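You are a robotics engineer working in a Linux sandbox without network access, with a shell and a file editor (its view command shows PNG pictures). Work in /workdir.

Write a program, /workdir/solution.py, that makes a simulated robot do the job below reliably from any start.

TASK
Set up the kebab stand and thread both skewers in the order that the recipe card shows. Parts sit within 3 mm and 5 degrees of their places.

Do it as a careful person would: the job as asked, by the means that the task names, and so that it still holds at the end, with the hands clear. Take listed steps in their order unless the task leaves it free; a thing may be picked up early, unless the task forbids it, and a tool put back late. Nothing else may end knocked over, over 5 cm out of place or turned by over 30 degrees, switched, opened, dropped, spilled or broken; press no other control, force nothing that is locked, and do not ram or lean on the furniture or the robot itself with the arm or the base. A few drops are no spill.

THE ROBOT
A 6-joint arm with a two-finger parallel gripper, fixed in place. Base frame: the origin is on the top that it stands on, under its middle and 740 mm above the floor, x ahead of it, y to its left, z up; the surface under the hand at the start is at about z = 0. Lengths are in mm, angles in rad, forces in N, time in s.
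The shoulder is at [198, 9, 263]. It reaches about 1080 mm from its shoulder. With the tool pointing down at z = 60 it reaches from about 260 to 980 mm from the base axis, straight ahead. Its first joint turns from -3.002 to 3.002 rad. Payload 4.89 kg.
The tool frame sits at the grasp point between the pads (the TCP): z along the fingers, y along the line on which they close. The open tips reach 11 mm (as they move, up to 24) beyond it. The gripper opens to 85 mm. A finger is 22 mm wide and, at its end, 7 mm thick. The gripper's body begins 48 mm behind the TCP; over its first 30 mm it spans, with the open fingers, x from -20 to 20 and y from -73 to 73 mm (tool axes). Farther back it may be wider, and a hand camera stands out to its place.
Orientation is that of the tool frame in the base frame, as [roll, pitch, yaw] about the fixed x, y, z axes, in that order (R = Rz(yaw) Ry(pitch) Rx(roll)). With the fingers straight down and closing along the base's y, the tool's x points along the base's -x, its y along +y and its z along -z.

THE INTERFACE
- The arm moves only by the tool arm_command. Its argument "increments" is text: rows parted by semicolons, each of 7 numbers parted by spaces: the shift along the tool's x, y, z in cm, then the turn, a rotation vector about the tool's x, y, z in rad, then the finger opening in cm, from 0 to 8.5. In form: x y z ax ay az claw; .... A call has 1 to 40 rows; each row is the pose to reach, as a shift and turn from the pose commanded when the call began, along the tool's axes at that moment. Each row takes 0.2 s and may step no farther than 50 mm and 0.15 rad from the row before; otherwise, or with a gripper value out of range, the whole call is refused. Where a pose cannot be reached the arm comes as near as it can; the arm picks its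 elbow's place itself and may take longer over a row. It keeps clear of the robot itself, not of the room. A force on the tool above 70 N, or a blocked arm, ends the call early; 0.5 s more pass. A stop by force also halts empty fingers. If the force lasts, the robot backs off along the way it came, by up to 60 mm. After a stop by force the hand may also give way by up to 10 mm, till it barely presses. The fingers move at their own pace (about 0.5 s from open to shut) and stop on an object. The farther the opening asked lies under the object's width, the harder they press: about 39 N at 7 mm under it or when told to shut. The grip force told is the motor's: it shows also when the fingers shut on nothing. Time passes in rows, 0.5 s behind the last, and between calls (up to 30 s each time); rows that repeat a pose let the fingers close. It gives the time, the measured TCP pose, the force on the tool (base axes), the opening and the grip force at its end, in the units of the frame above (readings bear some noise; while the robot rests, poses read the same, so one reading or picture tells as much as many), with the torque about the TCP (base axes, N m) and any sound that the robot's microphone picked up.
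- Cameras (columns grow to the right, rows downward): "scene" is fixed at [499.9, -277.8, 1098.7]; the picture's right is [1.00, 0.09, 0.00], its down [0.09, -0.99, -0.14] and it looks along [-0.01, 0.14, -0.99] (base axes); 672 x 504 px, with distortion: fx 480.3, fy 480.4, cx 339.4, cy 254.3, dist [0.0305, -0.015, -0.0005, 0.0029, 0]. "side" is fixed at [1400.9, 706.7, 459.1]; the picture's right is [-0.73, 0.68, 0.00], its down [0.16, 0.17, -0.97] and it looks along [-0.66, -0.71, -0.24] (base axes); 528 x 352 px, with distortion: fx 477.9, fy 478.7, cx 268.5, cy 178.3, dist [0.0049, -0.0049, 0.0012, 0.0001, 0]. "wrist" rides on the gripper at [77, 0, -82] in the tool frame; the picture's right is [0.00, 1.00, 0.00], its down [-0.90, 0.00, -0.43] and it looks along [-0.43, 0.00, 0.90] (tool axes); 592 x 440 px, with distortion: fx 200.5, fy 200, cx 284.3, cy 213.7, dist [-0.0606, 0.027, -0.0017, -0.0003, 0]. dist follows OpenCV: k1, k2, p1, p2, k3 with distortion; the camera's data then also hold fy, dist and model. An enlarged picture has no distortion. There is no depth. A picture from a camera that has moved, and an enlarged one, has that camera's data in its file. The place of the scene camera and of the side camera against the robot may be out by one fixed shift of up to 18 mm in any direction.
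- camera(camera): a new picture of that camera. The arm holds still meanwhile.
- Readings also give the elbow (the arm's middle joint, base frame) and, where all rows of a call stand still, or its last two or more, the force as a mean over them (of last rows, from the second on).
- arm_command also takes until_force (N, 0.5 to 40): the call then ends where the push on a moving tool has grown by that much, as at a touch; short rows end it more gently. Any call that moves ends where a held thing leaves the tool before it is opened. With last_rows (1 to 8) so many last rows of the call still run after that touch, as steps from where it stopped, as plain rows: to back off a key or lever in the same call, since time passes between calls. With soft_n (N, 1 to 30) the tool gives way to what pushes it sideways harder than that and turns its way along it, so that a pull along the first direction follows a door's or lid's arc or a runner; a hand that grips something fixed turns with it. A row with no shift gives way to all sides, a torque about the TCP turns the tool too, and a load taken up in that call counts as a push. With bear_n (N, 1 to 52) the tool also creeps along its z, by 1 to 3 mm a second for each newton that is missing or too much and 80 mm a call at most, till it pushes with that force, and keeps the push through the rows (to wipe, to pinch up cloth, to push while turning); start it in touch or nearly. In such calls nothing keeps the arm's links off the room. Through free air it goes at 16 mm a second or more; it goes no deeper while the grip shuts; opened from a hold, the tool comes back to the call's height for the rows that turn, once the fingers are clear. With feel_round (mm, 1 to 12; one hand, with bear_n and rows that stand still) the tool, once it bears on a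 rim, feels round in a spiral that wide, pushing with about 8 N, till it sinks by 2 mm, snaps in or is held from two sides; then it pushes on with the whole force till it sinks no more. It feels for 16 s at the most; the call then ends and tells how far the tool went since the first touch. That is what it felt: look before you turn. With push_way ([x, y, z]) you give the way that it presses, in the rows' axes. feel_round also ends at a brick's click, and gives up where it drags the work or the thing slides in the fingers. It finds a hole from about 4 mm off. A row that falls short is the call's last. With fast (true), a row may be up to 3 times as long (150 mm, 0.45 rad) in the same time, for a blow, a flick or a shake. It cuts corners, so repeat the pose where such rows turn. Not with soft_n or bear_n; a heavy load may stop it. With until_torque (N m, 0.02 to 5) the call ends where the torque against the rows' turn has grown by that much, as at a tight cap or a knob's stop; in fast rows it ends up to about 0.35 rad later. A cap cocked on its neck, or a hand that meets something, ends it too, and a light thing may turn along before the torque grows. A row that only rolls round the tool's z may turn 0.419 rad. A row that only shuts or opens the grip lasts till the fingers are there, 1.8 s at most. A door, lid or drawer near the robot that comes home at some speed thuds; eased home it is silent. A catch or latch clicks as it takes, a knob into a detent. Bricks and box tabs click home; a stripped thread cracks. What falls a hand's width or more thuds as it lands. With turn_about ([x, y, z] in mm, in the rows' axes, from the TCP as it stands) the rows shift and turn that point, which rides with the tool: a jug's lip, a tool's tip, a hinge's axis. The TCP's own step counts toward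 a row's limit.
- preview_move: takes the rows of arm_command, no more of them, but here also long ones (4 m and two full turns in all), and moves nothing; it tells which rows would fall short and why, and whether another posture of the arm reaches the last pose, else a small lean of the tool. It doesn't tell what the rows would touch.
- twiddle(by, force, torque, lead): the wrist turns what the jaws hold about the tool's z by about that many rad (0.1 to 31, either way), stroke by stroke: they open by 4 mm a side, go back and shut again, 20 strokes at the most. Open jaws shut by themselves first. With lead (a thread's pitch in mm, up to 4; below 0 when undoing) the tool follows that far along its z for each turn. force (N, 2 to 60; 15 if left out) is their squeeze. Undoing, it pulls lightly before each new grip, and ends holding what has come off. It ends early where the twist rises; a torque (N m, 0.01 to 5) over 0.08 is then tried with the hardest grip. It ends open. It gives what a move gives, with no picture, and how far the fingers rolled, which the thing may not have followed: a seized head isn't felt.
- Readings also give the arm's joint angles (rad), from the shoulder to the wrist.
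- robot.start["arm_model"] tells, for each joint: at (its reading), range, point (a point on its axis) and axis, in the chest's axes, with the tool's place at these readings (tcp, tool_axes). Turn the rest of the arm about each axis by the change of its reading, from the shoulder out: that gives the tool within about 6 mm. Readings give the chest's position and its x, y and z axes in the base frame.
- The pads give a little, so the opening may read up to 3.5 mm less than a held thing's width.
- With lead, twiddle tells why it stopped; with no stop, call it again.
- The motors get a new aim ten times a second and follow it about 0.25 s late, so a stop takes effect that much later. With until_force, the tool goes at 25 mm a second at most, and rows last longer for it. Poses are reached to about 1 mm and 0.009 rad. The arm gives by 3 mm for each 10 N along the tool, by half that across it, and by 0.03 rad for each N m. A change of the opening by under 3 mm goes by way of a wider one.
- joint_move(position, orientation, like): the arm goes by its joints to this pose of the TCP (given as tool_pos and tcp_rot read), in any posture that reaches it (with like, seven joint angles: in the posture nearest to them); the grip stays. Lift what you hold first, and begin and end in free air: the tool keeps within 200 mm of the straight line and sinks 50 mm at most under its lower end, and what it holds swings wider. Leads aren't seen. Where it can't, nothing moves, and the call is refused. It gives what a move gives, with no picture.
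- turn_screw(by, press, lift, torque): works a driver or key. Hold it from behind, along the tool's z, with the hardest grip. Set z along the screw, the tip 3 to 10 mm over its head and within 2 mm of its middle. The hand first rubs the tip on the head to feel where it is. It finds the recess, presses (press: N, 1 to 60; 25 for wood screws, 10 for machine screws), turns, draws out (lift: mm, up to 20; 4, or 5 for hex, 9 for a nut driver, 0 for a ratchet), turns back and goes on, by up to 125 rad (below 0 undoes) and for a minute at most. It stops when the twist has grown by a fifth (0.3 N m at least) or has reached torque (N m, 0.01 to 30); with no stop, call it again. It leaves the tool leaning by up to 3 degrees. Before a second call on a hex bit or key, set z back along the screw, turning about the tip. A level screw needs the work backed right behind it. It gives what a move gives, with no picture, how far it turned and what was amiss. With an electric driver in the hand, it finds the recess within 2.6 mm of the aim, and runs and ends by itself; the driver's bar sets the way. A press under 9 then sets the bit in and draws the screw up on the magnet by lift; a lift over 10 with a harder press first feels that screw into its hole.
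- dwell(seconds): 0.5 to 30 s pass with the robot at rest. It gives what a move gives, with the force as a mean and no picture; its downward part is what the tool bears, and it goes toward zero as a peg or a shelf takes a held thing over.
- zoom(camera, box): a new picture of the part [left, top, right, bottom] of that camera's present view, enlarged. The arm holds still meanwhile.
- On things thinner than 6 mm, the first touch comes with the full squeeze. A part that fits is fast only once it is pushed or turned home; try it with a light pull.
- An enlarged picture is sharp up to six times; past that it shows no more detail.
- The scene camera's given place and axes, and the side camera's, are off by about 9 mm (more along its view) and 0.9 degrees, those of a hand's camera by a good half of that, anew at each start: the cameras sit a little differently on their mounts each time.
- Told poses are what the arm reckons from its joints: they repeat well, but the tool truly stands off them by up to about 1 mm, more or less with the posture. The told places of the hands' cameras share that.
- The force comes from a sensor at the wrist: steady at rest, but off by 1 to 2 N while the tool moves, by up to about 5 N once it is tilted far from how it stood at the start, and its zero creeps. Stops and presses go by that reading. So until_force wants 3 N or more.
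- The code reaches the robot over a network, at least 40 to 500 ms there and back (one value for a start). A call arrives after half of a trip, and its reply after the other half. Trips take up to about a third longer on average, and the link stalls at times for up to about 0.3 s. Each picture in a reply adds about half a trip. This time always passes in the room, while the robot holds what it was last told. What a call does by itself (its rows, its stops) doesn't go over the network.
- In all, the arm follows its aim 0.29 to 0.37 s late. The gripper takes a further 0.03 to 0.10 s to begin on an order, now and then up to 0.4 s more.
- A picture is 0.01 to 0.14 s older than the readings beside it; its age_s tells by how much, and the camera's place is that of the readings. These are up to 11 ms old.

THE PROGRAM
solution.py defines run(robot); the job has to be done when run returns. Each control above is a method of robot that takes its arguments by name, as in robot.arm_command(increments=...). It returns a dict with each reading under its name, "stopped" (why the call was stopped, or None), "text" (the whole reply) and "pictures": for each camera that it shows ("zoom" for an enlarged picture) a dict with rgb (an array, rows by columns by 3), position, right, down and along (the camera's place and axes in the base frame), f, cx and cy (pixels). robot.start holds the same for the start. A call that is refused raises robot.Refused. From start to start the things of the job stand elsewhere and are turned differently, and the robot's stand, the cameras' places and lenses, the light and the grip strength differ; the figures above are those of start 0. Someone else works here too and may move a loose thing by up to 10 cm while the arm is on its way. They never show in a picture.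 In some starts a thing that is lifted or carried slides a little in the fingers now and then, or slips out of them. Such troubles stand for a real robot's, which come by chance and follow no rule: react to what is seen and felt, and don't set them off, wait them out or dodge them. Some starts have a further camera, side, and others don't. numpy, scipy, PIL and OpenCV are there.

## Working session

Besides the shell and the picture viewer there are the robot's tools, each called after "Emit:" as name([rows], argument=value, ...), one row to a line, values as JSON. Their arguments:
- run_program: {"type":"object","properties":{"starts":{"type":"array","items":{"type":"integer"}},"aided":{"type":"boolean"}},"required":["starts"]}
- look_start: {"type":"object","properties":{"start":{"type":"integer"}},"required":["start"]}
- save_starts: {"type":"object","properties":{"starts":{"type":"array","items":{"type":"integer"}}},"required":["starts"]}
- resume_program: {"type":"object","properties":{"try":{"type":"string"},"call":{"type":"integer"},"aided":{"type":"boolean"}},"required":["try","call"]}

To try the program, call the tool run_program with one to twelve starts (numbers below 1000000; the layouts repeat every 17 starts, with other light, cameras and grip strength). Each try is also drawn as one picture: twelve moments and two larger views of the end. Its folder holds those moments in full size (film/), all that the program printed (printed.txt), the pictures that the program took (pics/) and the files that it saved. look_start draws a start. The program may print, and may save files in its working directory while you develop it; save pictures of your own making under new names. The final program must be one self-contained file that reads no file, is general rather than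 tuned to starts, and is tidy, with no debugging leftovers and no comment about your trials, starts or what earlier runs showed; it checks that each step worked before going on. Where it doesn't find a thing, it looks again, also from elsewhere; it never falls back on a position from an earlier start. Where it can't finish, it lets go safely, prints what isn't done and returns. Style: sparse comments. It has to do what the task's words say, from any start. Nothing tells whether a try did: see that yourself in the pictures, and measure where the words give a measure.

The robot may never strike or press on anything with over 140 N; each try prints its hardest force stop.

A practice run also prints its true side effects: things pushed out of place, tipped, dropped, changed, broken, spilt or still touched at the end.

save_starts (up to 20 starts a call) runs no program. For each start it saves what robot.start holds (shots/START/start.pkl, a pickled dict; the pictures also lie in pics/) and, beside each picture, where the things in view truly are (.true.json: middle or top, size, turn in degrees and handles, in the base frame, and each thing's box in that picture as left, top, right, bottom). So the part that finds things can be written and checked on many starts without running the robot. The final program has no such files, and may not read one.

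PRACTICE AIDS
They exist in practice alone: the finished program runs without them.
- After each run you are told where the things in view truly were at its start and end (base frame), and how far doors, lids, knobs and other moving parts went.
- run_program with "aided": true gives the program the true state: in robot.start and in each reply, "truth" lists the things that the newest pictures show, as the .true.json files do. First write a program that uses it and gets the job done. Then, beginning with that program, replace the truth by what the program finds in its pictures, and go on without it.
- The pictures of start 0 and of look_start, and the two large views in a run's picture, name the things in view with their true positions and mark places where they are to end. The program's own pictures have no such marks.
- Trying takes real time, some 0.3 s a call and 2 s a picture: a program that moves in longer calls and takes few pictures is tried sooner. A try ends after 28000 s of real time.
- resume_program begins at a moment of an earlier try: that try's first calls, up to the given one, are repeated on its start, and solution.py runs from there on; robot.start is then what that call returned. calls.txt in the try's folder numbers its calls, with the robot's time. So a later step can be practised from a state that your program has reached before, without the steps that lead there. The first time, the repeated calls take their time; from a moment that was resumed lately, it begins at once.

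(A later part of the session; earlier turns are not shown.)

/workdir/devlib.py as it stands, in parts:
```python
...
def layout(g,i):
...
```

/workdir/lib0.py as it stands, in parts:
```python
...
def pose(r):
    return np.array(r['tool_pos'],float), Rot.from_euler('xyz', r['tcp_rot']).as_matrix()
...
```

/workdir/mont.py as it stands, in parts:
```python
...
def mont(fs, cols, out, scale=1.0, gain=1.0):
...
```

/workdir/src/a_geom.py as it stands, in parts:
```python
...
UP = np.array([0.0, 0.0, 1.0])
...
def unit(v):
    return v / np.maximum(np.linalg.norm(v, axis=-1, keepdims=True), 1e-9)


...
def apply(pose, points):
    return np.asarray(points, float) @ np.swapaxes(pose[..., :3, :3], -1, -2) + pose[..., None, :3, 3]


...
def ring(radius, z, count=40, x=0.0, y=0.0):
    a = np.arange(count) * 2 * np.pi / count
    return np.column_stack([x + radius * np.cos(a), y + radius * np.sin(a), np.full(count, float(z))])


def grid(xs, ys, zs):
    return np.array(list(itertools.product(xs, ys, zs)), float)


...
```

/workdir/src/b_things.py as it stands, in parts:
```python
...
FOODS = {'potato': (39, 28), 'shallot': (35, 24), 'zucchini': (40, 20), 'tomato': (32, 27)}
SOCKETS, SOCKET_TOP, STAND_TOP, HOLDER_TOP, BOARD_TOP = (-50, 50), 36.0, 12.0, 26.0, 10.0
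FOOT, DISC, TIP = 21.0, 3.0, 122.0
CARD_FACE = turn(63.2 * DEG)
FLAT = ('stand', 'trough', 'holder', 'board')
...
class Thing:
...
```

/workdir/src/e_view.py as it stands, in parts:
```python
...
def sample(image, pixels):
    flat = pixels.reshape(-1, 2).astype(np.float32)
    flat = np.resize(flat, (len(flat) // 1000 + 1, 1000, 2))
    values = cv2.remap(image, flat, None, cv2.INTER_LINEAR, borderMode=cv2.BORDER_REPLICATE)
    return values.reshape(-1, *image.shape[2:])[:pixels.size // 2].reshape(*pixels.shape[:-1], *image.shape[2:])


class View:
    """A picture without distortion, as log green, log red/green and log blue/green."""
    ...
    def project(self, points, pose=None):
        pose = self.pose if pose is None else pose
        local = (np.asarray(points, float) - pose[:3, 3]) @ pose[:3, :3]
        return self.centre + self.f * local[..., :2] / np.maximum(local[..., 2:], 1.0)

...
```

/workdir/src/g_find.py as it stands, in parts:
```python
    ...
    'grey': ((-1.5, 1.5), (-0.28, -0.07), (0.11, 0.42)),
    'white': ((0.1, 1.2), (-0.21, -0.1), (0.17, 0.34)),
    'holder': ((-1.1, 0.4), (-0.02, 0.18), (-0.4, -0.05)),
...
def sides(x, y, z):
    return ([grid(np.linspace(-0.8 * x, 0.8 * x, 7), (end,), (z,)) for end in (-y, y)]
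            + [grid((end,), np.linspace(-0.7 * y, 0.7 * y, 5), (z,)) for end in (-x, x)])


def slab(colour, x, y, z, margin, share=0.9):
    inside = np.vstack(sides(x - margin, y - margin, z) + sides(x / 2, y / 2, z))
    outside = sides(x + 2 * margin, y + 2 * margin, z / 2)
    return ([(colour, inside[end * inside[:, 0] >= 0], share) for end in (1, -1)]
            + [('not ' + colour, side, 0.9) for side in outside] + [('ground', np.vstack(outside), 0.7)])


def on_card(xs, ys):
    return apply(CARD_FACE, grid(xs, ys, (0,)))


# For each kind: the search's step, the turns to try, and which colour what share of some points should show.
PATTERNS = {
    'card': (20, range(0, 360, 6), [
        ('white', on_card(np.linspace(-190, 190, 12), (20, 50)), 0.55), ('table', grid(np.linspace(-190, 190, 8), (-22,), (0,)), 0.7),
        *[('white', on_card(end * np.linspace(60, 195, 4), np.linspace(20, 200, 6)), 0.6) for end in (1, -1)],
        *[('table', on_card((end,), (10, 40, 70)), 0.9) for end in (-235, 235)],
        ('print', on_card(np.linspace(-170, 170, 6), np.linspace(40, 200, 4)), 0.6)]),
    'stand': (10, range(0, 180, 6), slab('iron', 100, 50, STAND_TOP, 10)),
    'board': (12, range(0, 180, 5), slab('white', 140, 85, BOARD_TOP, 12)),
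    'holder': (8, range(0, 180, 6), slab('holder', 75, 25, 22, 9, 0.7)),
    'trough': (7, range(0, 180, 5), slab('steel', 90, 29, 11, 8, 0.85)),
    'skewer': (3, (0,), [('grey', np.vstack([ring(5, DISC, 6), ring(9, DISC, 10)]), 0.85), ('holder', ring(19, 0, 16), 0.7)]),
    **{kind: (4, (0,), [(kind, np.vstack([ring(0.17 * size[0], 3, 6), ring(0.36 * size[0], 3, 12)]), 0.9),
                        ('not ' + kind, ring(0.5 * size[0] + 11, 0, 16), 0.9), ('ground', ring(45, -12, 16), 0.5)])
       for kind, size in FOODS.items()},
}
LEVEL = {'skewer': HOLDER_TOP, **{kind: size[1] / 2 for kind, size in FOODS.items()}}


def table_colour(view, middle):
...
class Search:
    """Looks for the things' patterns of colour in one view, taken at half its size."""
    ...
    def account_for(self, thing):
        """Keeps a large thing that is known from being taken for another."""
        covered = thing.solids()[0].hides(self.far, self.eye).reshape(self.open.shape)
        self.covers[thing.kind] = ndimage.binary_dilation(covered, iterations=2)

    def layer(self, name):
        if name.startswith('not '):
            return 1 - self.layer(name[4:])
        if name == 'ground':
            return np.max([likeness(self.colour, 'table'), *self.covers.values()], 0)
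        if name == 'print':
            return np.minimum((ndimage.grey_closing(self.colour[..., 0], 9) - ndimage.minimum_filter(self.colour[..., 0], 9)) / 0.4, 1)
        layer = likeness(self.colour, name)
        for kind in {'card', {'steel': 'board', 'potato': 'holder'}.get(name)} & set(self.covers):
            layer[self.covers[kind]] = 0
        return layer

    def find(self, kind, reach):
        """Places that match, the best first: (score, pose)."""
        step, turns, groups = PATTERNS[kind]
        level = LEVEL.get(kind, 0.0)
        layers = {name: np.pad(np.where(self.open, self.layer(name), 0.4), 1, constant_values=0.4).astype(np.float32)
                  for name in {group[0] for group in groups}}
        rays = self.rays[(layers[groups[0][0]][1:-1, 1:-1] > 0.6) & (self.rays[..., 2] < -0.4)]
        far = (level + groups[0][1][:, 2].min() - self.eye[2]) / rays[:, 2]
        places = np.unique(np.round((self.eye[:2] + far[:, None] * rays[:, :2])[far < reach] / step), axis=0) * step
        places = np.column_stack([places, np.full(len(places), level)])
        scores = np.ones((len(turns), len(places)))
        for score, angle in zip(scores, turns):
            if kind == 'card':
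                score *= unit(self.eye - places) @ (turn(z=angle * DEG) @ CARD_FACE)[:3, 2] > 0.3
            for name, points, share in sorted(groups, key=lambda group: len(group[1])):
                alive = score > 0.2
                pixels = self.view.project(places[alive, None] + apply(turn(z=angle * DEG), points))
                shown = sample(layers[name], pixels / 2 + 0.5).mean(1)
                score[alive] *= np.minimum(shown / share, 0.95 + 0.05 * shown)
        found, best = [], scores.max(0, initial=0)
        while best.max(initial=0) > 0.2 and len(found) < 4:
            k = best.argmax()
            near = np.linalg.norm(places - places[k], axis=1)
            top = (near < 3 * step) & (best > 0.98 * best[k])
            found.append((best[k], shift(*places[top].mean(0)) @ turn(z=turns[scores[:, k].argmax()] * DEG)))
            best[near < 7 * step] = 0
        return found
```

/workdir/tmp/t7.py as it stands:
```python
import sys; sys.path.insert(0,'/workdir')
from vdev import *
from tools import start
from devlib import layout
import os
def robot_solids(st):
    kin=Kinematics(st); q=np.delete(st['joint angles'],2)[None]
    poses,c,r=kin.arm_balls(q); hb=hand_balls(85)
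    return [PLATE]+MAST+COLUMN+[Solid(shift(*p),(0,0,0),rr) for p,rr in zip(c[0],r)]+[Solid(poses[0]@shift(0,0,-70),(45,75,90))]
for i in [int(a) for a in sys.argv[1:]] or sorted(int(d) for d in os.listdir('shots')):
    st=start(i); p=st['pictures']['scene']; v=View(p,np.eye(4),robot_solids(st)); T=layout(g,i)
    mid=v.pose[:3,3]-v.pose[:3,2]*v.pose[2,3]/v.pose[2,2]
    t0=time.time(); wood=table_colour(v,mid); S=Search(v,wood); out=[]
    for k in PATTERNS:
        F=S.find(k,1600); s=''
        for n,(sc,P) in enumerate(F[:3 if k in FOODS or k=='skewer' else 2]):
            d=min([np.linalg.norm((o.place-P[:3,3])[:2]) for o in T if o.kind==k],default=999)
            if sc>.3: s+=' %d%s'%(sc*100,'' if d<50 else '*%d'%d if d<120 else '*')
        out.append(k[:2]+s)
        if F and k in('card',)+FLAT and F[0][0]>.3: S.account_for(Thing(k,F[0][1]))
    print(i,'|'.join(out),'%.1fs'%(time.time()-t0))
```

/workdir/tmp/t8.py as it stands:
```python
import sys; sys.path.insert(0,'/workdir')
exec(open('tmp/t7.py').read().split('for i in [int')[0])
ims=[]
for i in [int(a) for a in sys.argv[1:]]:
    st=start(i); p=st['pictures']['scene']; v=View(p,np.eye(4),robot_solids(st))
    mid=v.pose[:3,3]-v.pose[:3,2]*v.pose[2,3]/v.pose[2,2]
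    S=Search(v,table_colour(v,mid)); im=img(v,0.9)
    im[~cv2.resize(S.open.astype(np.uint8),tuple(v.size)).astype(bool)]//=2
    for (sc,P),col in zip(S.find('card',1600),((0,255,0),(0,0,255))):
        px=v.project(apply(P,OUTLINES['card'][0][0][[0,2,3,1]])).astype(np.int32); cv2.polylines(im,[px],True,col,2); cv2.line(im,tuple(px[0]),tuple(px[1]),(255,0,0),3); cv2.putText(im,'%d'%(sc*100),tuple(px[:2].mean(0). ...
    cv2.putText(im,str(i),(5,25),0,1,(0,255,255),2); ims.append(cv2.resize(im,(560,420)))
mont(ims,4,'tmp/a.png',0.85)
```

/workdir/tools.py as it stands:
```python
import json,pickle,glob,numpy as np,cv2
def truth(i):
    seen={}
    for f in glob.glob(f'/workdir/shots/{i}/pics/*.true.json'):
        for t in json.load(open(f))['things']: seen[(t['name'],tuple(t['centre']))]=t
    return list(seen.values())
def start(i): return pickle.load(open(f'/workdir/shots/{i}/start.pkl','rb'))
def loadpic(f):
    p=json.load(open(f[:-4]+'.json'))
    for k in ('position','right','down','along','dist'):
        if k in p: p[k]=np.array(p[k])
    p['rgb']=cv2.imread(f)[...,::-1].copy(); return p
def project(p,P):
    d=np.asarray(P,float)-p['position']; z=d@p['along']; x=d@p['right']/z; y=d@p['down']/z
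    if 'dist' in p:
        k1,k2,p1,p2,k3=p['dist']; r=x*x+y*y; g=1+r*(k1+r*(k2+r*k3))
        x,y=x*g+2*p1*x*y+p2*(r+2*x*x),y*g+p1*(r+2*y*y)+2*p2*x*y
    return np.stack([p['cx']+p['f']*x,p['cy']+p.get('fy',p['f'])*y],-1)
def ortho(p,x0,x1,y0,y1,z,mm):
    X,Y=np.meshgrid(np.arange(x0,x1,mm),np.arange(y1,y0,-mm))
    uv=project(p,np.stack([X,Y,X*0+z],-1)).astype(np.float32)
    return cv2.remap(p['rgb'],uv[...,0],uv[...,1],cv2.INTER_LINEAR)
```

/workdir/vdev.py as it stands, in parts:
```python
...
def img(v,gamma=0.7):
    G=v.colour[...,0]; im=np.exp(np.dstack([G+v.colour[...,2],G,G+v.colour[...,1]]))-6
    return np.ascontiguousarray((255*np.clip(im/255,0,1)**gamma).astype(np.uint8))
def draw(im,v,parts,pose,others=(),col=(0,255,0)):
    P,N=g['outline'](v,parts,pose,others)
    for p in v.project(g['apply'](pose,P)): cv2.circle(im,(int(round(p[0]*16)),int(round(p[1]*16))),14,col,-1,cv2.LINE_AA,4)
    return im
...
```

View /workdir/tmp/a.png

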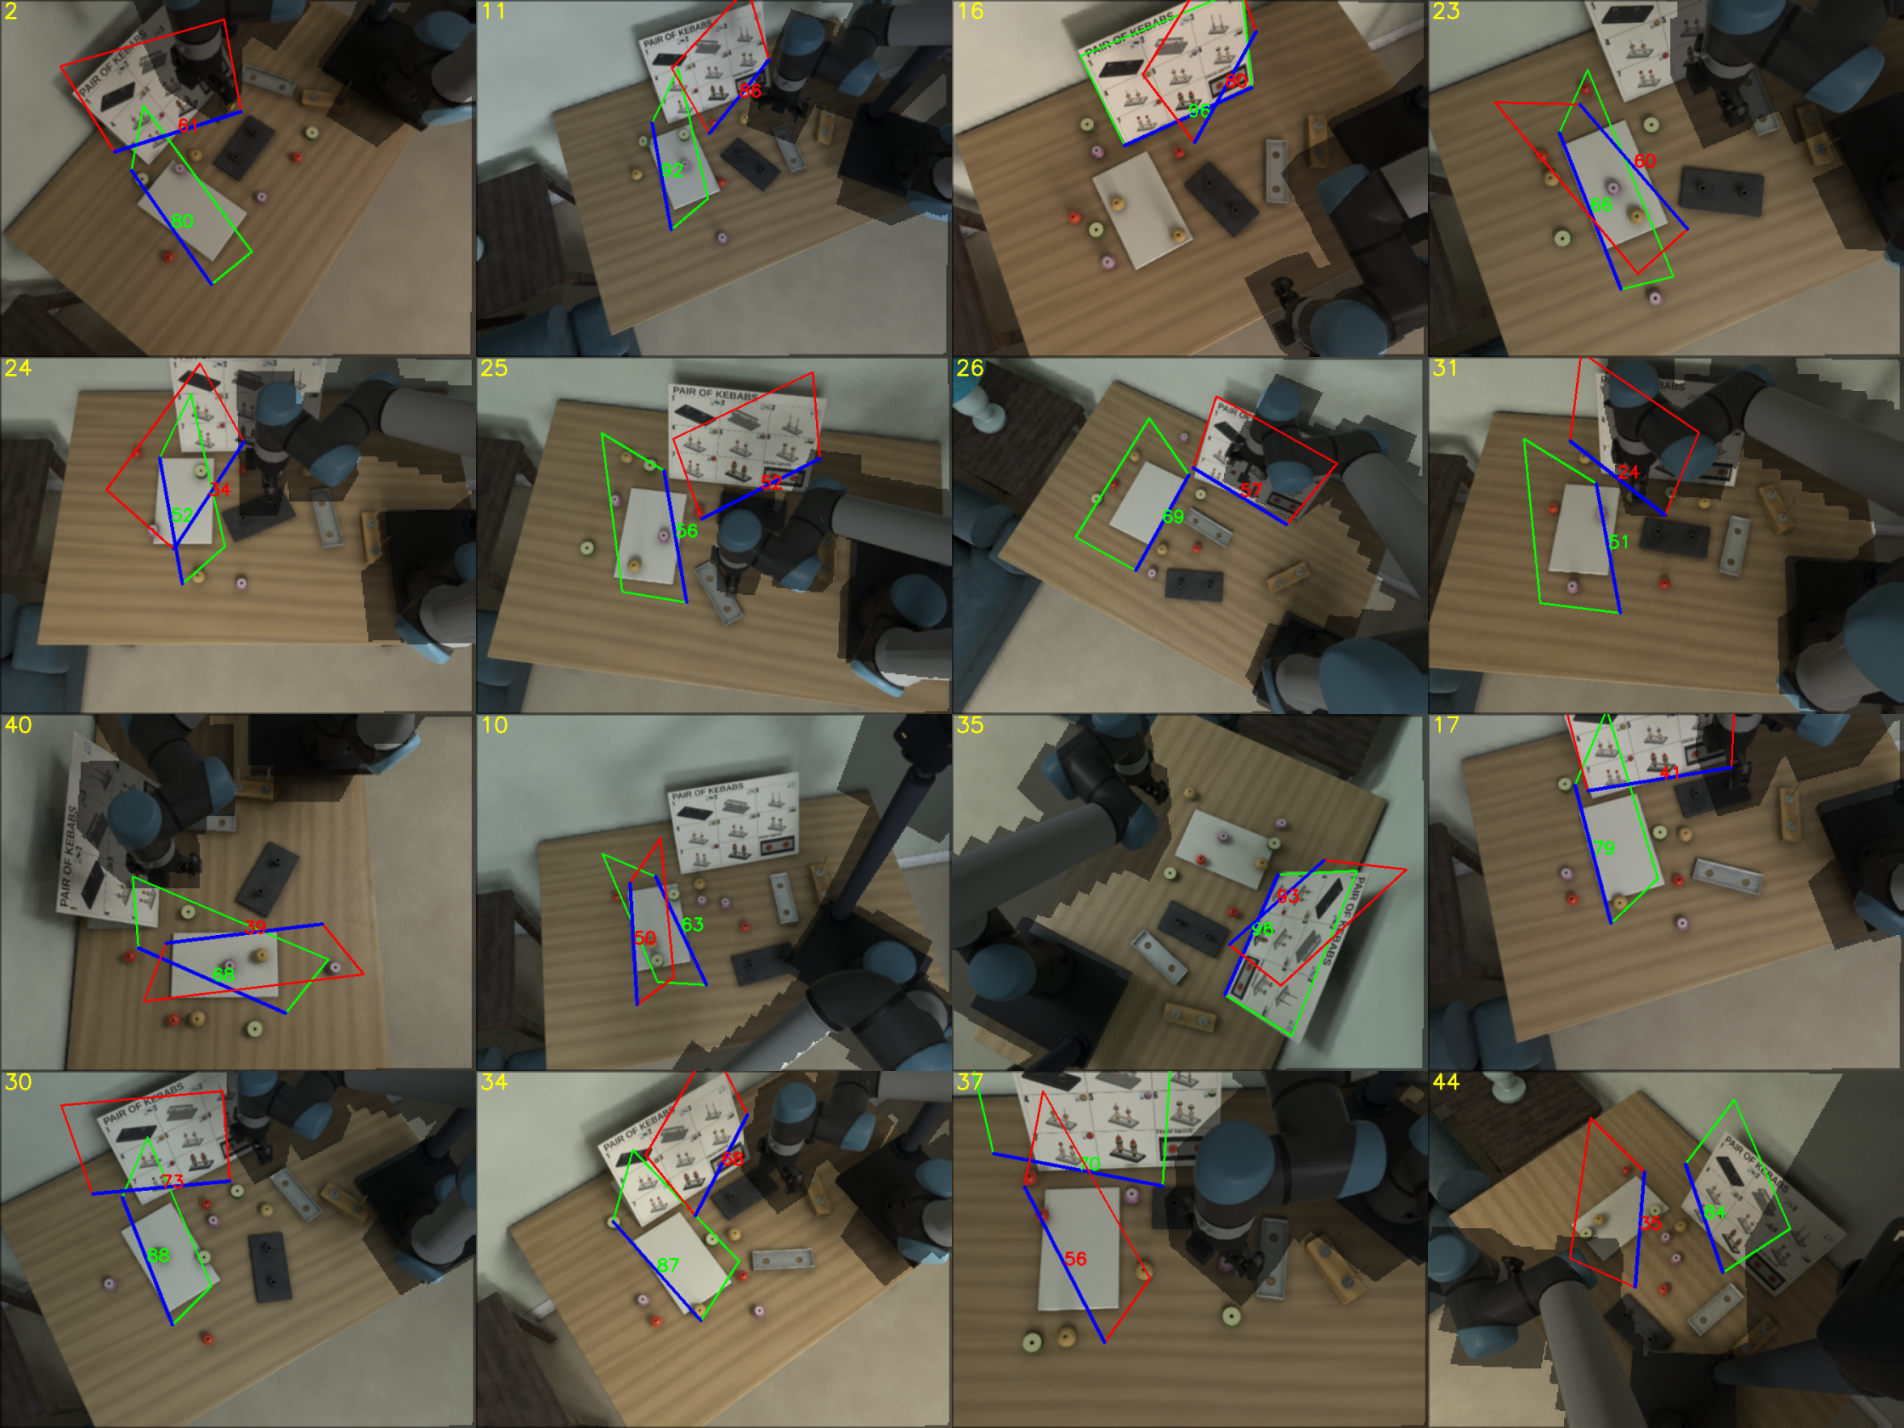

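```bash
cd /workdir && python - <<'E'
s=open('src/g_find.py').read()
a=s.index("def slab("); b=s.index("LEVEL = ")
s=s[:a]+'''def slab(colour, x, y, z, margin, share=0.9):
    inside = np.vstack(sides(x - margin, y - margin, z) + sides(x / 2, y / 2, z))
    outside = sides(x + 2 * margin, y + 2 * margin, z / 2)
    return ([(colour, inside[end * inside[:, 0] >= 0], share) for end in (1, -1)]
            + [('not ' + colour, side, 0.8) for side in outside] + [('ground', np.vstack(outside), 0.6)])


def on_card(xs, ys):
    return apply(CARD_FACE, grid(xs, ys, (0,)))


# For each kind: the search's step, the turns to try, and which colour what share of some points should show.
PATTERNS = {
    'board': (12, range(0, 180, 5), slab('white', 140, 85, BOARD_TOP, 12)),
    'card': (16, range(0, 360, 5), [
        *[('paper', on_card(end * np.linspace(20, 195, 6), (16, 35)), 0.9) for end in (1, -1)],
        *[('paper', on_card((end * 150, end * 195), np.linspace(20, 260, 7)), 0.85) for end in (1, -1)],
        *[('ground', grid(end * np.linspace(20, 200, 5), (-20,), (0,)), 0.7) for end in (1, -1)],
        *[('ground', on_card((end * 232, end * 250), (10, 35, 60)), 0.75) for end in (1, -1)],
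        ('print', on_card(np.linspace(-170, 170, 6), np.linspace(40, 200, 4)), 0.7)]),
    'stand': (10, range(0, 180, 6), slab('iron', 100, 50, STAND_TOP, 10)),
    'holder': (8, range(0, 180, 6), slab('holder', 75, 25, 22, 9, 0.65)),
    'trough': (7, range(0, 180, 5), slab('steel', 90, 29, 11, 8, 0.85)),
    'skewer': (3, (0,), [('grey', np.vstack([ring(5, DISC, 6), ring(9, DISC, 10)]), 0.8), ('holder', ring(19, 0, 16), 0.65)]),
    **{kind: (4, (0,), [(kind, np.vstack([ring(0.17 * size[0], 3, 6), ring(0.36 * size[0], 3, 12)]), 0.85),
                        ('not ' + kind, ring(0.5 * size[0] + 11, 0, 16), 0.85), ('ground', ring(45, -12, 16), 0.55)])
       for kind, size in FOODS.items()},
}
'''+s[b:]
s=s.replace("    'white': (","    'paper': ((-1.5, 1.2), (-0.23, -0.09), (0.14, 0.36)),\n    'white': (")
s=s.replace("{'steel': 'board', 'potato': 'holder'}","{'steel': 'board', 'paper': 'board', 'potato': 'holder'}")
a=s.index("        layers = {name: np.pad("); b=s.index("        far = (level")
s=s[:a]+'''        layers = {name: cv2.merge([np.pad(layer * self.open, 1).astype(np.float32) for layer in (self.layer(name), 1.0)])
                  for name in {group[0] for group in groups}}
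        rays = self.rays[(layers[groups[0][0]][1:-1, 1:-1, 0] > 0.6) & (self.rays[..., 2] < -0.4)]
'''+s[b:]
s=s.replace('''                shown = sample(layers[name], pixels / 2 + 0.5).mean(1)
                score[alive] *= np.minimum(shown / share, 0.95 + 0.05 * shown)
''','''                shown, known = sample(layers[name], pixels / 2 + 0.5).mean(1).T
                lack = np.maximum(share * known - shown, 0) / 0.3
                score[alive] *= np.exp(-lack * (1 + lack) / 2) * (0.7 + 0.27 * known + 0.03 * shown)
''').replace("[:3, 2] > 0.3","[:3, 2] > 0.15")
open('src/g_find.py','w').write(s)
s=open('tmp/t7.py').read()
s=s.replace("View(p,np.eye(4),robot_solids(st))","View(p,np.eye(4),[])").replace("F[0][0]>.3","F[0][0]>.5")
open('tmp/t7.py','w').write(s)
E
sed -i 's/robot_solids(st))$/[])/' tmp/t8.py; python tmp/t7.py
```

```text
0 bo 99|ca 98 34*|st 99|ho 97|tr 99 34*|sk 99 99 36*|po 99 99|sh 100 99|zu 100 99 42*|to 100 100 1.2s
1 bo 94 32*|ca 90|st 100 38*|ho 98 34|tr 99 31|sk 99 99 36*|po 99 99|sh 99 99|zu 100 100|to 100 99 1.0s
2 bo 99|ca 97|st 99 56*|ho 60|tr 99 32*|sk 99 89 36*|po 99 99 99*|sh 100 99|zu 100 99 51*|to 99 99 1.1s
3 bo 99|ca 99|st 100|ho 98|tr 99 30|sk 99 99 35*|po 100 99|sh 99 99|zu 100 100|to 100 99 1.2s
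4 bo 99 30*|ca 91|st 99 51*|ho 98 37*51|tr 99|sk 99 99 36*|po 100 99|sh 100 100|zu 100 99|to 99 99 0.7s
5 bo 99*|ca 90|st 100 47*|ho 97 50*68|tr 99 31|sk 99 98 34*|po 99 99|sh 99 99|zu 99 99|to 99 99 1.5s
6 bo 99|ca 99|st 100 51*|ho 96|tr 99 37|sk 99 99 36*|po 99 99|sh 100 100|zu 100 100|to 100 99 0.9s
7 bo 99|ca|st 63|ho|tr|sk 35 33*|po 99 99 98*|sh 99 99|zu 99 99|to 99 60 0.8s
8 bo 99 42*|ca 90|st 100|ho 98 35*57|tr 99 33*|sk 99 99 37*|po 100 99|sh 100 99|zu 100 99|to 100 100 0.9s
9 bo 99 46*|ca 99|st 99|ho 78 60*|tr 99 31*52|sk 99 98 34*|po 99 99 36*|sh 99 99|zu 100 99|to 99 99 1.0s
10 bo 84|ca|st 70|ho|tr|sk|po 99|sh 99 82|zu 99 39* 33*|to 100 0.5s
11 bo 99|ca 53|st 100 90*|ho 96 95|tr 99|sk 99 98 32*|po 99 99|sh 100 99|zu 99 99 83*|to 99 99 1.4s
12 bo 99 31*|ca 98|st 99|ho 84 51*78|tr 99 30|sk 99 98 34*|po 100 99 98*|sh 99 99|zu 100 99|to 99 99 1.3s
13 bo 96|ca 64|st 99|ho 96 50*|tr 99|sk 99 39 36*|po 99 99|sh 99 99|zu 100 100|to 99 99 1.0s
14 bo 99|ca 98|st 99|ho 97 38*71|tr 99 31|sk 99 98 33*|po 99 99|sh 99 99|zu 99 99|to 99 99 1.3s
15 bo 99*|ca 99|st 99 44*|ho 98 44*66|tr 99|sk 99 99 37*|po 99 99|sh 99 99|zu 100 100|to 100 99 0.9s
16 bo 99|ca 99*|st 100|ho 98 39|tr 99 43*|sk 99 99 37*|po 99 99|sh 100 99|zu 100 99 43*|to 100 99 1.0s
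17 bo 99|ca 55|st 99|ho 98 77|tr 99|sk 99 99 37*|po 99 99|sh 100 99|zu 100 99|to 100 99 1.0s
18 bo 99|ca 99|st|ho 95 40|tr 41|sk 99 89 38*|po 100 99|sh 100 99|zu 100 98|to 100 99 0.8s
19 bo 99|ca 95|st 99 41*|ho 79|tr 97 30*|sk 99 97 35*|po 100 99|sh 100 99|zu 100 99 32*|to 100 99 1.0s
20 bo 99|ca 96|st 100|ho 98 38*61|tr 99 36|sk 99 99 36*|po 99 99|sh 100 99|zu 100 99|to 100 99 0.9s
21 bo 99|ca 97 31*|st 99|ho 98 48*|tr 36*71|sk 99 99 37*|po 99 99|sh 100 100|zu 100 99 30*|to 99 99 0.7s
22 bo 99*|ca 88|st 99|ho 97 36|tr 99 34|sk 99 99 34*|po 99 99|sh 99 99|zu 100 99|to 100 99 0.7s
23 bo 99 47*|ca|st 100|ho 78 65|tr 82|sk 99 99 36*|po 99 99 80*|sh 100 99|zu 100 100|to 100 99 0.8s
24 bo 99 36*|ca|st 99|ho 98 62*55|tr 99 30*53|sk 99 99 34*|po 99 51|sh 99 99|zu 100|to 99 99 1.1s
25 bo 99|ca|st|ho 86|tr 98|sk 99 98|po 99 99|sh 100 99|zu 100 99|to 99 0.9s
26 bo 99|ca 86|st 99 57*|ho 98 44*66|tr 99 30|sk 99 98|po 99 99|sh 99 99|zu 99 99|to 99 99 1.2s
27 bo 85|ca 99|st 77|ho 97 49*57|tr 99|sk 99 99 34*|po 99 99|sh 100 100|zu 100 100|to 100 100 0.8s
28 bo 99|ca 99|st 99|ho 69*60 59|tr 99|sk 99 99 36*|po 99 99 98*|sh 100 99|zu 99 99|to 99 99 1.0s
29 bo 99|ca 86|st 98|ho 97 40*55|tr 99|sk 99 99 36*|po 100 99|sh 100 99|zu 100 100|to 99 99 0.8s
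30 bo 99|ca 98|st 100|ho 97 39|tr 99 33*|sk 99 99 34*|po 100 99|sh 99 99|zu 100 99 42*|to 100 99 0.8s
31 bo 99|ca 36|st 99|ho 97 76|tr 99|sk 99 99 35*|po 99 99|sh 99 99|zu 99 58|to 100 100 1.3s
32 bo 99*|ca 99|st 99|ho 98 45*55|tr 99 36*|sk 99 99 36*|po 100 99|sh 99 99|zu 100 99|to 99 99 1.0s
33 bo 99|ca 95*|st 99|ho 41|tr 34*|sk 99 38* 37*|po 99 99 47*|sh 100 99|zu 99 99 57*|to 99 99 0.9s
34 bo 99|ca 98|st 91|ho 97 38*67|tr 99 31|sk 99 98 34*|po 99 99|sh 99 99|zu 99 99|to 100 99 0.8s
35 bo 93|ca 98|st 99|ho 98 41*54|tr 99|sk 99 99 36*|po 99 99|sh 99 99|zu 100 99|to 99 99 1.2s
36 bo 99 36*|ca 95 31*|st 99|ho 97|tr 99 37*|sk 97 88 36*|po 99 99|sh 100 99|zu 100 100|to 100 100 1.1s
37 bo 99|ca|st|ho 98 35|tr 99 33|sk 99 99 37*|po 100 99|sh 99 98|zu 100 100|to 99 99 0.7s
38 bo 99|ca 92|st 99|ho 98 34*60|tr 99|sk 99 99 36*|po 100 99|sh 99 99|zu 99 99 34*|to 99 99 0.9s
39 bo 99*|ca 94|st 99 32*|ho 97|tr 99 30|sk 99 99 36*|po 100 99|sh 100 99|zu 100 100 62*|to 100 99 0.8s
40 bo 99|ca|st 99|ho 88 55*76|tr 37*54|sk 99 89 36*|po 99 99 87*|sh 100 100|zu 100 99|to 99 99 1.0s
41 bo 99|ca 96|st 99 32*|ho 96 77|tr 34*|sk 99 99 36*|po 99 99|sh 100 99|zu 100 99 38*|to 100 100 1.0s
42 bo 99|ca 98|st 100|ho 98 56|tr 99|sk 99 99 35*|po 99 99|sh 100 99|zu 100 99 39*|to 100 99 0.8s
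43 bo 99|ca 99|st 99|ho 97 51*58|tr 99 32|sk 99 99 32*|po 99 99|sh 99 99|zu 99 99 53*|to 99 99 1.1s
44 bo 85|ca 99|st 38|ho 97 40|tr 99 30*72|sk 99 99 34*|po 99 99|sh 99 99|zu 99 99|to 100 99 1.1s
45 bo 99|ca 61|st 99 61*|ho 96 79*50|tr 96|sk 99 99 35*|po 99 99|sh 100 99|zu 99 99|to 99 99 1.2s
46 bo 99|ca 99|st 100|ho 43*75 32*|tr 99|sk 99 99 36*|po 99 99 74*|sh 100 99|zu 100 100|to 99 99 0.8s
47 bo 99|ca 88|st 97|ho 97 42*|tr 99|sk 99 98 36*|po 99 99 35*|sh 100 99|zu 100 100 40*|to 99 99 0.8s
48 bo 99|ca 98|st 99|ho 98 44*59|tr 99|sk 99 99 36*|po 99 99|sh 100 99|zu 100 99 37*|to 100 100 0.9s
49 bo 99*|ca 54|st 99 37*|ho 98 40*63|tr 99 32*|sk 99 99 37*|po 100 99|sh 100 99|zu 100 100 39*|to 100 99 0.9s
50 bo 99|ca 99*|st 99|ho 83 31*68|tr 99|sk 99 99 35*|po 99 99 94*|sh 100 100|zu 100 100 44*|to 99 99 1.0s
61 bo 86 38*|ca 99|st 68|ho 98 41*63|tr 99|sk 99 99 35*|po 99 99|sh 99 99|zu 100 99|to 99 99 1.2s
62 bo 99|ca 97|st 99 31*|ho 98 41|tr 99 33|sk 99 99 35*|po 99 99|sh 100 99|zu 99 99|to 100 99 0.7s
67 bo 99|ca 94*|st 99|ho 96 46*73|tr 99|sk 99 99 36*|po 99 99|sh 100 99|zu 100 100 37*|to 99 99 0.8s
78 bo 98|ca 97 30*|st 36|ho 97|tr 87|sk 99 99 37*|po 99 99|sh 99 99|zu 100 99|to 100 99 0.9s
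79 bo 99|ca 99|st 99|ho 78*72 71|tr 99 58*|sk 98 98 33*|po 99 99 58*|sh 99 99|zu 99 99 42*|to 100 99 1.2s
84 bo 99|ca 99*|st 99|ho 77 35*81|tr 99|sk 99 98 36*|po 99 99 98*|sh 99 99|zu 100 99|to 99 99 1.0s
```

```bash
cd /workdir && cat > tmp/t9.py <<'E'
import sys; sys.path.insert(0,'/workdir')
exec(open('tmp/t7.py').read().split('for i in [int')[0])
ims=[]
for i in [int(a) for a in sys.argv[1:]]:
    st=start(i); p=st['pictures']['scene']; v=View(p,np.eye(4),[]); T=layout(g,i)
    mid=v.pose[:3,3]-v.pose[:3,2]*v.pose[2,3]/v.pose[2,2]
    S=Search(v,table_colour(v,mid)); im=img(v,0.9)
    for k in PATTERNS:
        F=S.find(k,1600)
        if F and k in('card',)+FLAT and F[0][0]>.5: S.account_for(Thing(k,F[0][1])); draw(im,v,OUTLINES[k],F[0][1])
        if k=='potato':
            for sc,P in F: cv2.circle(im,tuple(v.project(P[None,:3,3])[0].astype(int)),14,(255,0,255),1)
    for o in T:
        if o.kind=='card':
            f=Fit(v,OUTLINES['card'],o.pose,(15,15,1,0,0,.03)); draw(im,v,OUTLINES['card'],f.pose,col=(0,0,255))
            print(i,'facing %.2f'%(unit(v.pose[:3,3]-o.place)@(o.pose@CARD_FACE)[:3,2]),[(n,round(float(sample(S.layer(n).astype(np.float32),v.project(apply(f.pose,P))/2-.5).mean()),2)) for n,P,s in PATTERNS['card'][2]],np.median(sample(S.colour.astype(np.float32),v.project(apply(f.pose,PATTERNS['card'][2][0][1]))/2),0))
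    cv2.putText(im,str(i),(5,25),0,1,(0,255,255),2); ims.append(cv2.resize(im,(560,420)))
mont(ims,4,'tmp/a.png',0.8)
E
python tmp/t9.py 25 10 7 37 2 12 28 84
```

```text
25 facing 0.79 [('paper', 0.79), ('paper', 0.86), ('paper', 1.0), ('paper', 0.98), ('ground', 0.71), ('ground', 0.57), ('ground', 0.33), ('ground', 1.0), ('print', 0.99)] [ 0.07 -0.15  0.25]
10 facing 0.81 [('paper', 0.81), ('paper', 0.93), ('paper', 1.0), ('paper', 1.0), ('ground', 0.76), ('ground', 0.53), ('ground', 1.0), ('ground', 1.0), ('print', 0.98)] [-0.13 -0.14  0.25]
7 facing 0.85 [('paper', 0.99), ('paper', 0.99), ('paper', 0.88), ('paper', 0.94), ('ground', 1.0), ('ground', 1.0), ('ground', 1.0), ('ground', 0.99), ('print', 0.97)] [ 0.21 -0.16  0.26]
37 facing 0.81 [('paper', 0.82), ('paper', 0.98), ('paper', 0.76), ('paper', 0.99), ('ground', 0.8), ('ground', 1.0), ('ground', 0.0), ('ground', 1.0), ('print', 0.84)] [ 0.26 -0.16  0.27]
2 facing 0.74 [('paper', 0.0), ('paper', 0.0), ('paper', 0.0), ('paper', 0.0), ('ground', 1.0), ('ground', 1.0), ('ground', 1.0), ('ground', 1.0), ('print', 0.89)] [-0.12 -0.16  0.27]
12 facing 0.76 [('paper', 0.0), ('paper', 0.0), ('paper', 0.0), ('paper', 0.0), ('ground', 1.0), ('ground', 1.0), ('ground', 1.0), ('ground', 1.0), ('print', 1.0)] [ 0.66 -0.15  0.27]
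28 facing 0.74 [('paper', 0.0), ('paper', 0.0), ('paper', 0.0), ('paper', 0.0), ('ground', 1.0), ('ground', 1.0), ('ground', 1.0), ('ground', 1.0), ('print', 0.95)] [ 0.4  -0.15  0.26]
```

View /workdir/tmp/a.png

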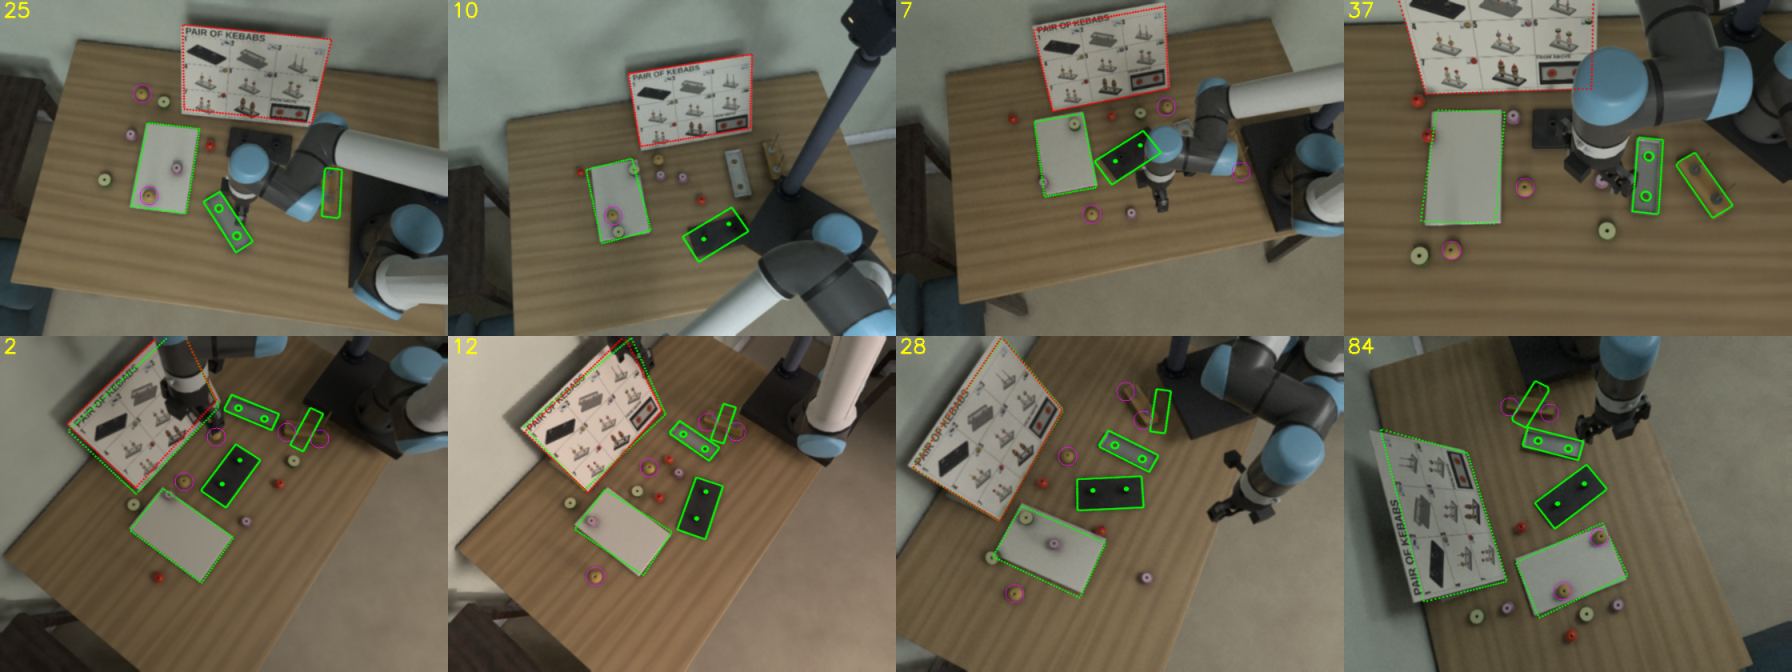

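```bash
cd /workdir && python - <<'E'
s=open('src/g_find.py').read()
s=s.replace("*[('ground', on_card((end * 232, end * 250), (10, 35, 60)), 0.75) for end in (1, -1)],","*[('ground', grid((end * 232, end * 250), (-10, 10, 30), (0,)), 0.75) for end in (1, -1)],")
s=s.replace("""    'holder': (8, range(0, 180, 6), slab('holder', 75, 25, 22, 9, 0.65)),
""","""    'holder': (4, range(0, 180, 5), [('holder', grid((-62, -15, 0, 15, 62), (-16, 0, 16), (0,)) + HOLDER_TOP * UP, 0.5)]
               + [('grey', ring(7, HOLDER_TOP + DISC, 8, x), 0.85) for x in (-40, 40)]
               + [('not grey', ring(19, HOLDER_TOP, 12, x), 0.8) for x in (-40, 40)]),
""")
open('src/g_find.py','w').write(s)
E
sed -i 's/S.find(k,1600)/S.find(k,2200)/' tmp/t7.py; python tmp/t7.py | cut -c1-110
```

```text
0 bo 99|ca 98 34*|st 99|ho 99|tr 99 34*|sk 99 99 36*|po 99 99|sh 100 99|zu 100 99 42*|to 100 100 1.0s
1 bo 94 32*|ca 90|st 100 38*|ho 99|tr 99 31|sk 99 99 36*|po 99 99|sh 99 99|zu 100 100|to 100 99 0.9s
2 bo 99|ca 87|st 99 53*|ho 99 54*62|tr 99 32*|sk 99 89 36*|po 99 99|sh 100 99|zu 100 99 51*|to 99 99 1.0s
3 bo 99|ca 98|st 100|ho 99|tr 99 30|sk 99 99 36*|po 100 99|sh 99 99|zu 100 100|to 100 99 1.2s
4 bo 99 30*|ca 91|st 99 51*|ho 99|tr 99|sk 99 99 36*|po 100 99|sh 100 100|zu 100 99|to 99 99 0.6s
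5 bo 99*|ca 98|st 100 47*|ho 99|tr 99 31|sk 99 98 35*|po 99 99|sh 99 99|zu 99 99|to 99 99 1.4s
6 bo 99|ca 98|st 100 51*|ho 99 60*59|tr 99 37|sk 99 99 36*|po 99 99|sh 100 100|zu 100 100|to 100 99 0.9s
7 bo 99|ca 99|st 63|ho|tr|sk 37* 36* 35|po 99 99 98*|sh 99 99|zu 99 99|to 99 99 1.3s
8 bo 99 42*|ca 90|st 100|ho 99|tr 99 33*|sk 99 99 37*|po 100 99|sh 100 99|zu 100 99|to 100 100 0.8s
9 bo 99 46*|ca 99|st 99|ho 99|tr 99 31*52|sk 99 98 34*|po 99 99 36*|sh 99 99|zu 100 99|to 99 99 1.0s
10 bo 84|ca 99|st 70|ho 99 42*101|tr 99|sk 99 98|po 99 99|sh 99 99|zu 99 99 39*|to 100 99 1.4s
11 bo 99|ca|st 100 90*|ho 99|tr 99|sk 99 98 36*|po 99 99|sh 100 99|zu 99 99 83*|to 99 99 1.4s
12 bo 99 31*|ca 98|st 99|ho 99|tr 99 30|sk 99 98 36*|po 100 99|sh 99 99|zu 100 99|to 99 99 1.2s
13 bo 96|ca 66|st 99|ho 52|tr 99|sk 99 39 36*|po 99 99|sh 99 99|zu 100 100|to 99 99 0.9s
14 bo 99|ca 99|st 99|ho 99|tr 99 31|sk 99 98 37*|po 99 99|sh 99 99|zu 99 99|to 99 99 1.2s
15 bo 99*|ca 99|st 99 44*|ho 99|tr 99|sk 99 99 37*|po 99 99|sh 99 99|zu 100 100|to 100 99 0.8s
16 bo 99|ca 98*|st 100|ho 99|tr 99 43*|sk 99 99 37*|po 99 99|sh 100 99|zu 100 99 43*|to 100 99 1.0s
17 bo 99|ca 60|st 99|ho 99|tr 99|sk 99 99 37*|po 99 99|sh 100 99|zu 100 99|to 100 99 0.9s
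18 bo 99|ca 99|st|ho 96|tr 41|sk 99 89 38*|po 100 99|sh 100 99|zu 100 98|to 100 99 0.9s
19 bo 99|ca 92|st 99 45*|ho 99 58*59|tr 97 30*|sk 99 97 35*|po 100 99|sh 100 99|zu 100 99 32*|to 100 99 0.9s
20 bo 99|ca 85|st 100|ho 99|tr 99 36|sk 99 99 36*|po 99 99|sh 100 99|zu 100 99|to 100 99 0.8s
21 bo 99|ca 89 33*|st 99|ho 99 45*80|tr 36*71|sk 99 99 37*|po 99 99|sh 100 100|zu 100 99 33*|to 99 99 0.7s
22 bo 99*|ca 88|st 99|ho 99 58|tr 99 34|sk 99 99 36*|po 99 99|sh 99 99|zu 100 99|to 100 99 1.1s
23 bo 99 47*|ca|st 100|ho 99 47|tr 82|sk 99 99 36*|po 99 99|sh 100 99|zu 100 100|to 100 99 0.9s
24 bo 99 36*|ca|st 99|ho 99 52*83|tr 99 30*53|sk 99 99 37*|po 99 51|sh 99 99|zu 100|to 99 99 1.1s
25 bo 99|ca|st|ho 96|tr 98|sk 99 98 37*|po 99 99|sh 100 99|zu 100 99|to 99 1.1s
26 bo 99|ca 86|st 99 57*|ho 99|tr 99 30|sk 99 98 35*|po 99 99|sh 99 99|zu 99 99|to 99 99 1.2s
27 bo 85|ca 99|st 77|ho 99 41*73|tr 99|sk 99 99 37*|po 99 99|sh 100 100|zu 100 100|to 100 100 0.9s
28 bo 99|ca 99|st 99|ho 99|tr 99|sk 99 99 36*|po 99 99|sh 100 99|zu 99 99|to 99 99 1.0s
29 bo 99|ca 83|st 98|ho 99|tr 99|sk 99 99 36*|po 100 99|sh 100 99|zu 100 100|to 99 99 0.8s
30 bo 99|ca 98|st 100|ho 99 43*63|tr 99 33*|sk 99 99 37*|po 100 99|sh 99 99|zu 100 99 42*|to 100 99 1.0s
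31 bo 99|ca 36|st 99|ho 99|tr 99|sk 99 99 37*|po 99 99|sh 99 99|zu 99 58|to 100 100 1.2s
32 bo 99*|ca 99|st 99|ho 99|tr 99 36*|sk 99 99 36*|po 100 99|sh 99 99|zu 100 99|to 99 99 0.8s
33 bo 99|ca 94*|st 99|ho 40|tr 34*|sk 99 38* 37*|po 99 99 47*|sh 100 99|zu 99 99 57*|to 99 99 0.8s
34 bo 99|ca 98|st 91|ho 99 49|tr 99 38*|sk 99 98 36*|po 99 99|sh 99 99|zu 99 99|to 100 99 1.1s
35 bo 93|ca 98|st 99|ho 99|tr 99|sk 99 99 36*|po 99 99|sh 99 99|zu 100 99|to 99 99 1.0s
36 bo 99 36*|ca 91 31*|st 99|ho 99 47*95|tr 99 37*|sk 97 88 36*|po 99 99|sh 100 99|zu 100 100|to 100 100 1.0s
37 bo 99|ca|st|ho 99|tr 99 33|sk 99 99 37*|po 100 99|sh 99 98|zu 100 100|to 99 99 0.6s
38 bo 99|ca 92|st 99|ho 99|tr 99|sk 99 99 36*|po 100 99|sh 99 99|zu 99 99 34*|to 99 99 0.8s
39 bo 99*|ca 94|st 99 32*|ho 99|tr 99 30|sk 99 99 36*|po 100 99|sh 100 99|zu 100 100 62*|to 100 99 0.7s
40 bo 99|ca|st 99|ho 98 54|tr 37*54|sk 99 89 36*|po 99 99|sh 100 100|zu 100 99|to 99 99 1.0s
41 bo 99|ca 96|st 99 32*|ho 99 33*81|tr 34*|sk 99 99 37*|po 99 99|sh 100 99|zu 100 99 38*|to 100 100 0.9s
42 bo 99|ca 99|st 100|ho 99 42|tr 99|sk 99 99 37*|po 99 99|sh 100 99|zu 100 99 39*|to 100 99 1.0s
43 bo 99|ca 99|st 99|ho 99|tr 99 32|sk 99 99 36*|po 99 99|sh 99 99|zu 99 99 53*|to 99 99 1.1s
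44 bo 85|ca 99|st 38|ho 99 46|tr 99 30*72|sk 99 99 36*|po 99 99|sh 99 99|zu 99 99|to 100 99 1.1s
45 bo 99|ca|st 99 59*|ho 99|tr 96|sk 99 99 37*|po 99 99|sh 100 99|zu 99 99|to 99 99 1.2s
46 bo 99|ca 99|st 100|ho 99 47*55|tr 99|sk 99 99 36*|po 99 99 43*|sh 100 99|zu 100 100|to 99 99 0.8s
47 bo 99|ca 88|st 97|ho 99 55|tr 99|sk 99 98 36*|po 99 99 35*|sh 100 99|zu 100 100 40*|to 99 99 0.9s
48 bo 99|ca 99|st 99|ho 99|tr 99|sk 99 99 36*|po 99 99|sh 100 99|zu 100 99 37*|to 100 100 0.9s
49 bo 99*|ca 81|st 99 37*|ho 99|tr 99 32*|sk 99 99 37*|po 100 99|sh 100 99|zu 100 100 39*|to 100 99 1.0s
50 bo 99|ca 99*|st 99|ho 99 33|tr 99|sk 99 99 35*|po 99 99|sh 100 100|zu 100 100 44*|to 99 99 1.0s
61 bo 86 38*|ca 99|st 68|ho 99 58*85|tr 99|sk 99 99 35*|po 99 99|sh 99 99|zu 100 99|to 99 99 1.2s
62 bo 99|ca 96|st 99 31*|ho 99 51*92|tr 99 33|sk 99 99 37*|po 99 99|sh 100 99|zu 99 99|to 100 99 0.9s
67 bo 99|ca 93*|st 99|ho 99|tr 99|sk 99 99 36*|po 99 99|sh 100 99|zu 100 100 37*|to 99 99 0.8s
78 bo 98|ca 97 31*|st 36|ho 99|tr 87|sk 99 99 37*|po 99 99|sh 99 99|zu 100 99|to 100 99 0.9s
79 bo 99|ca 99|st 99|ho 98|tr 99 58*|sk 98 98 36*|po 99 99|sh 99 99|zu 99 99 42*|to 100 99 1.3s
84 bo 99|ca 99*|st 99|ho 94 32|tr 99|sk 99 98 36*|po 99 99 31*|sh 99 99|zu 100 99|to 99 99 1.0s
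```

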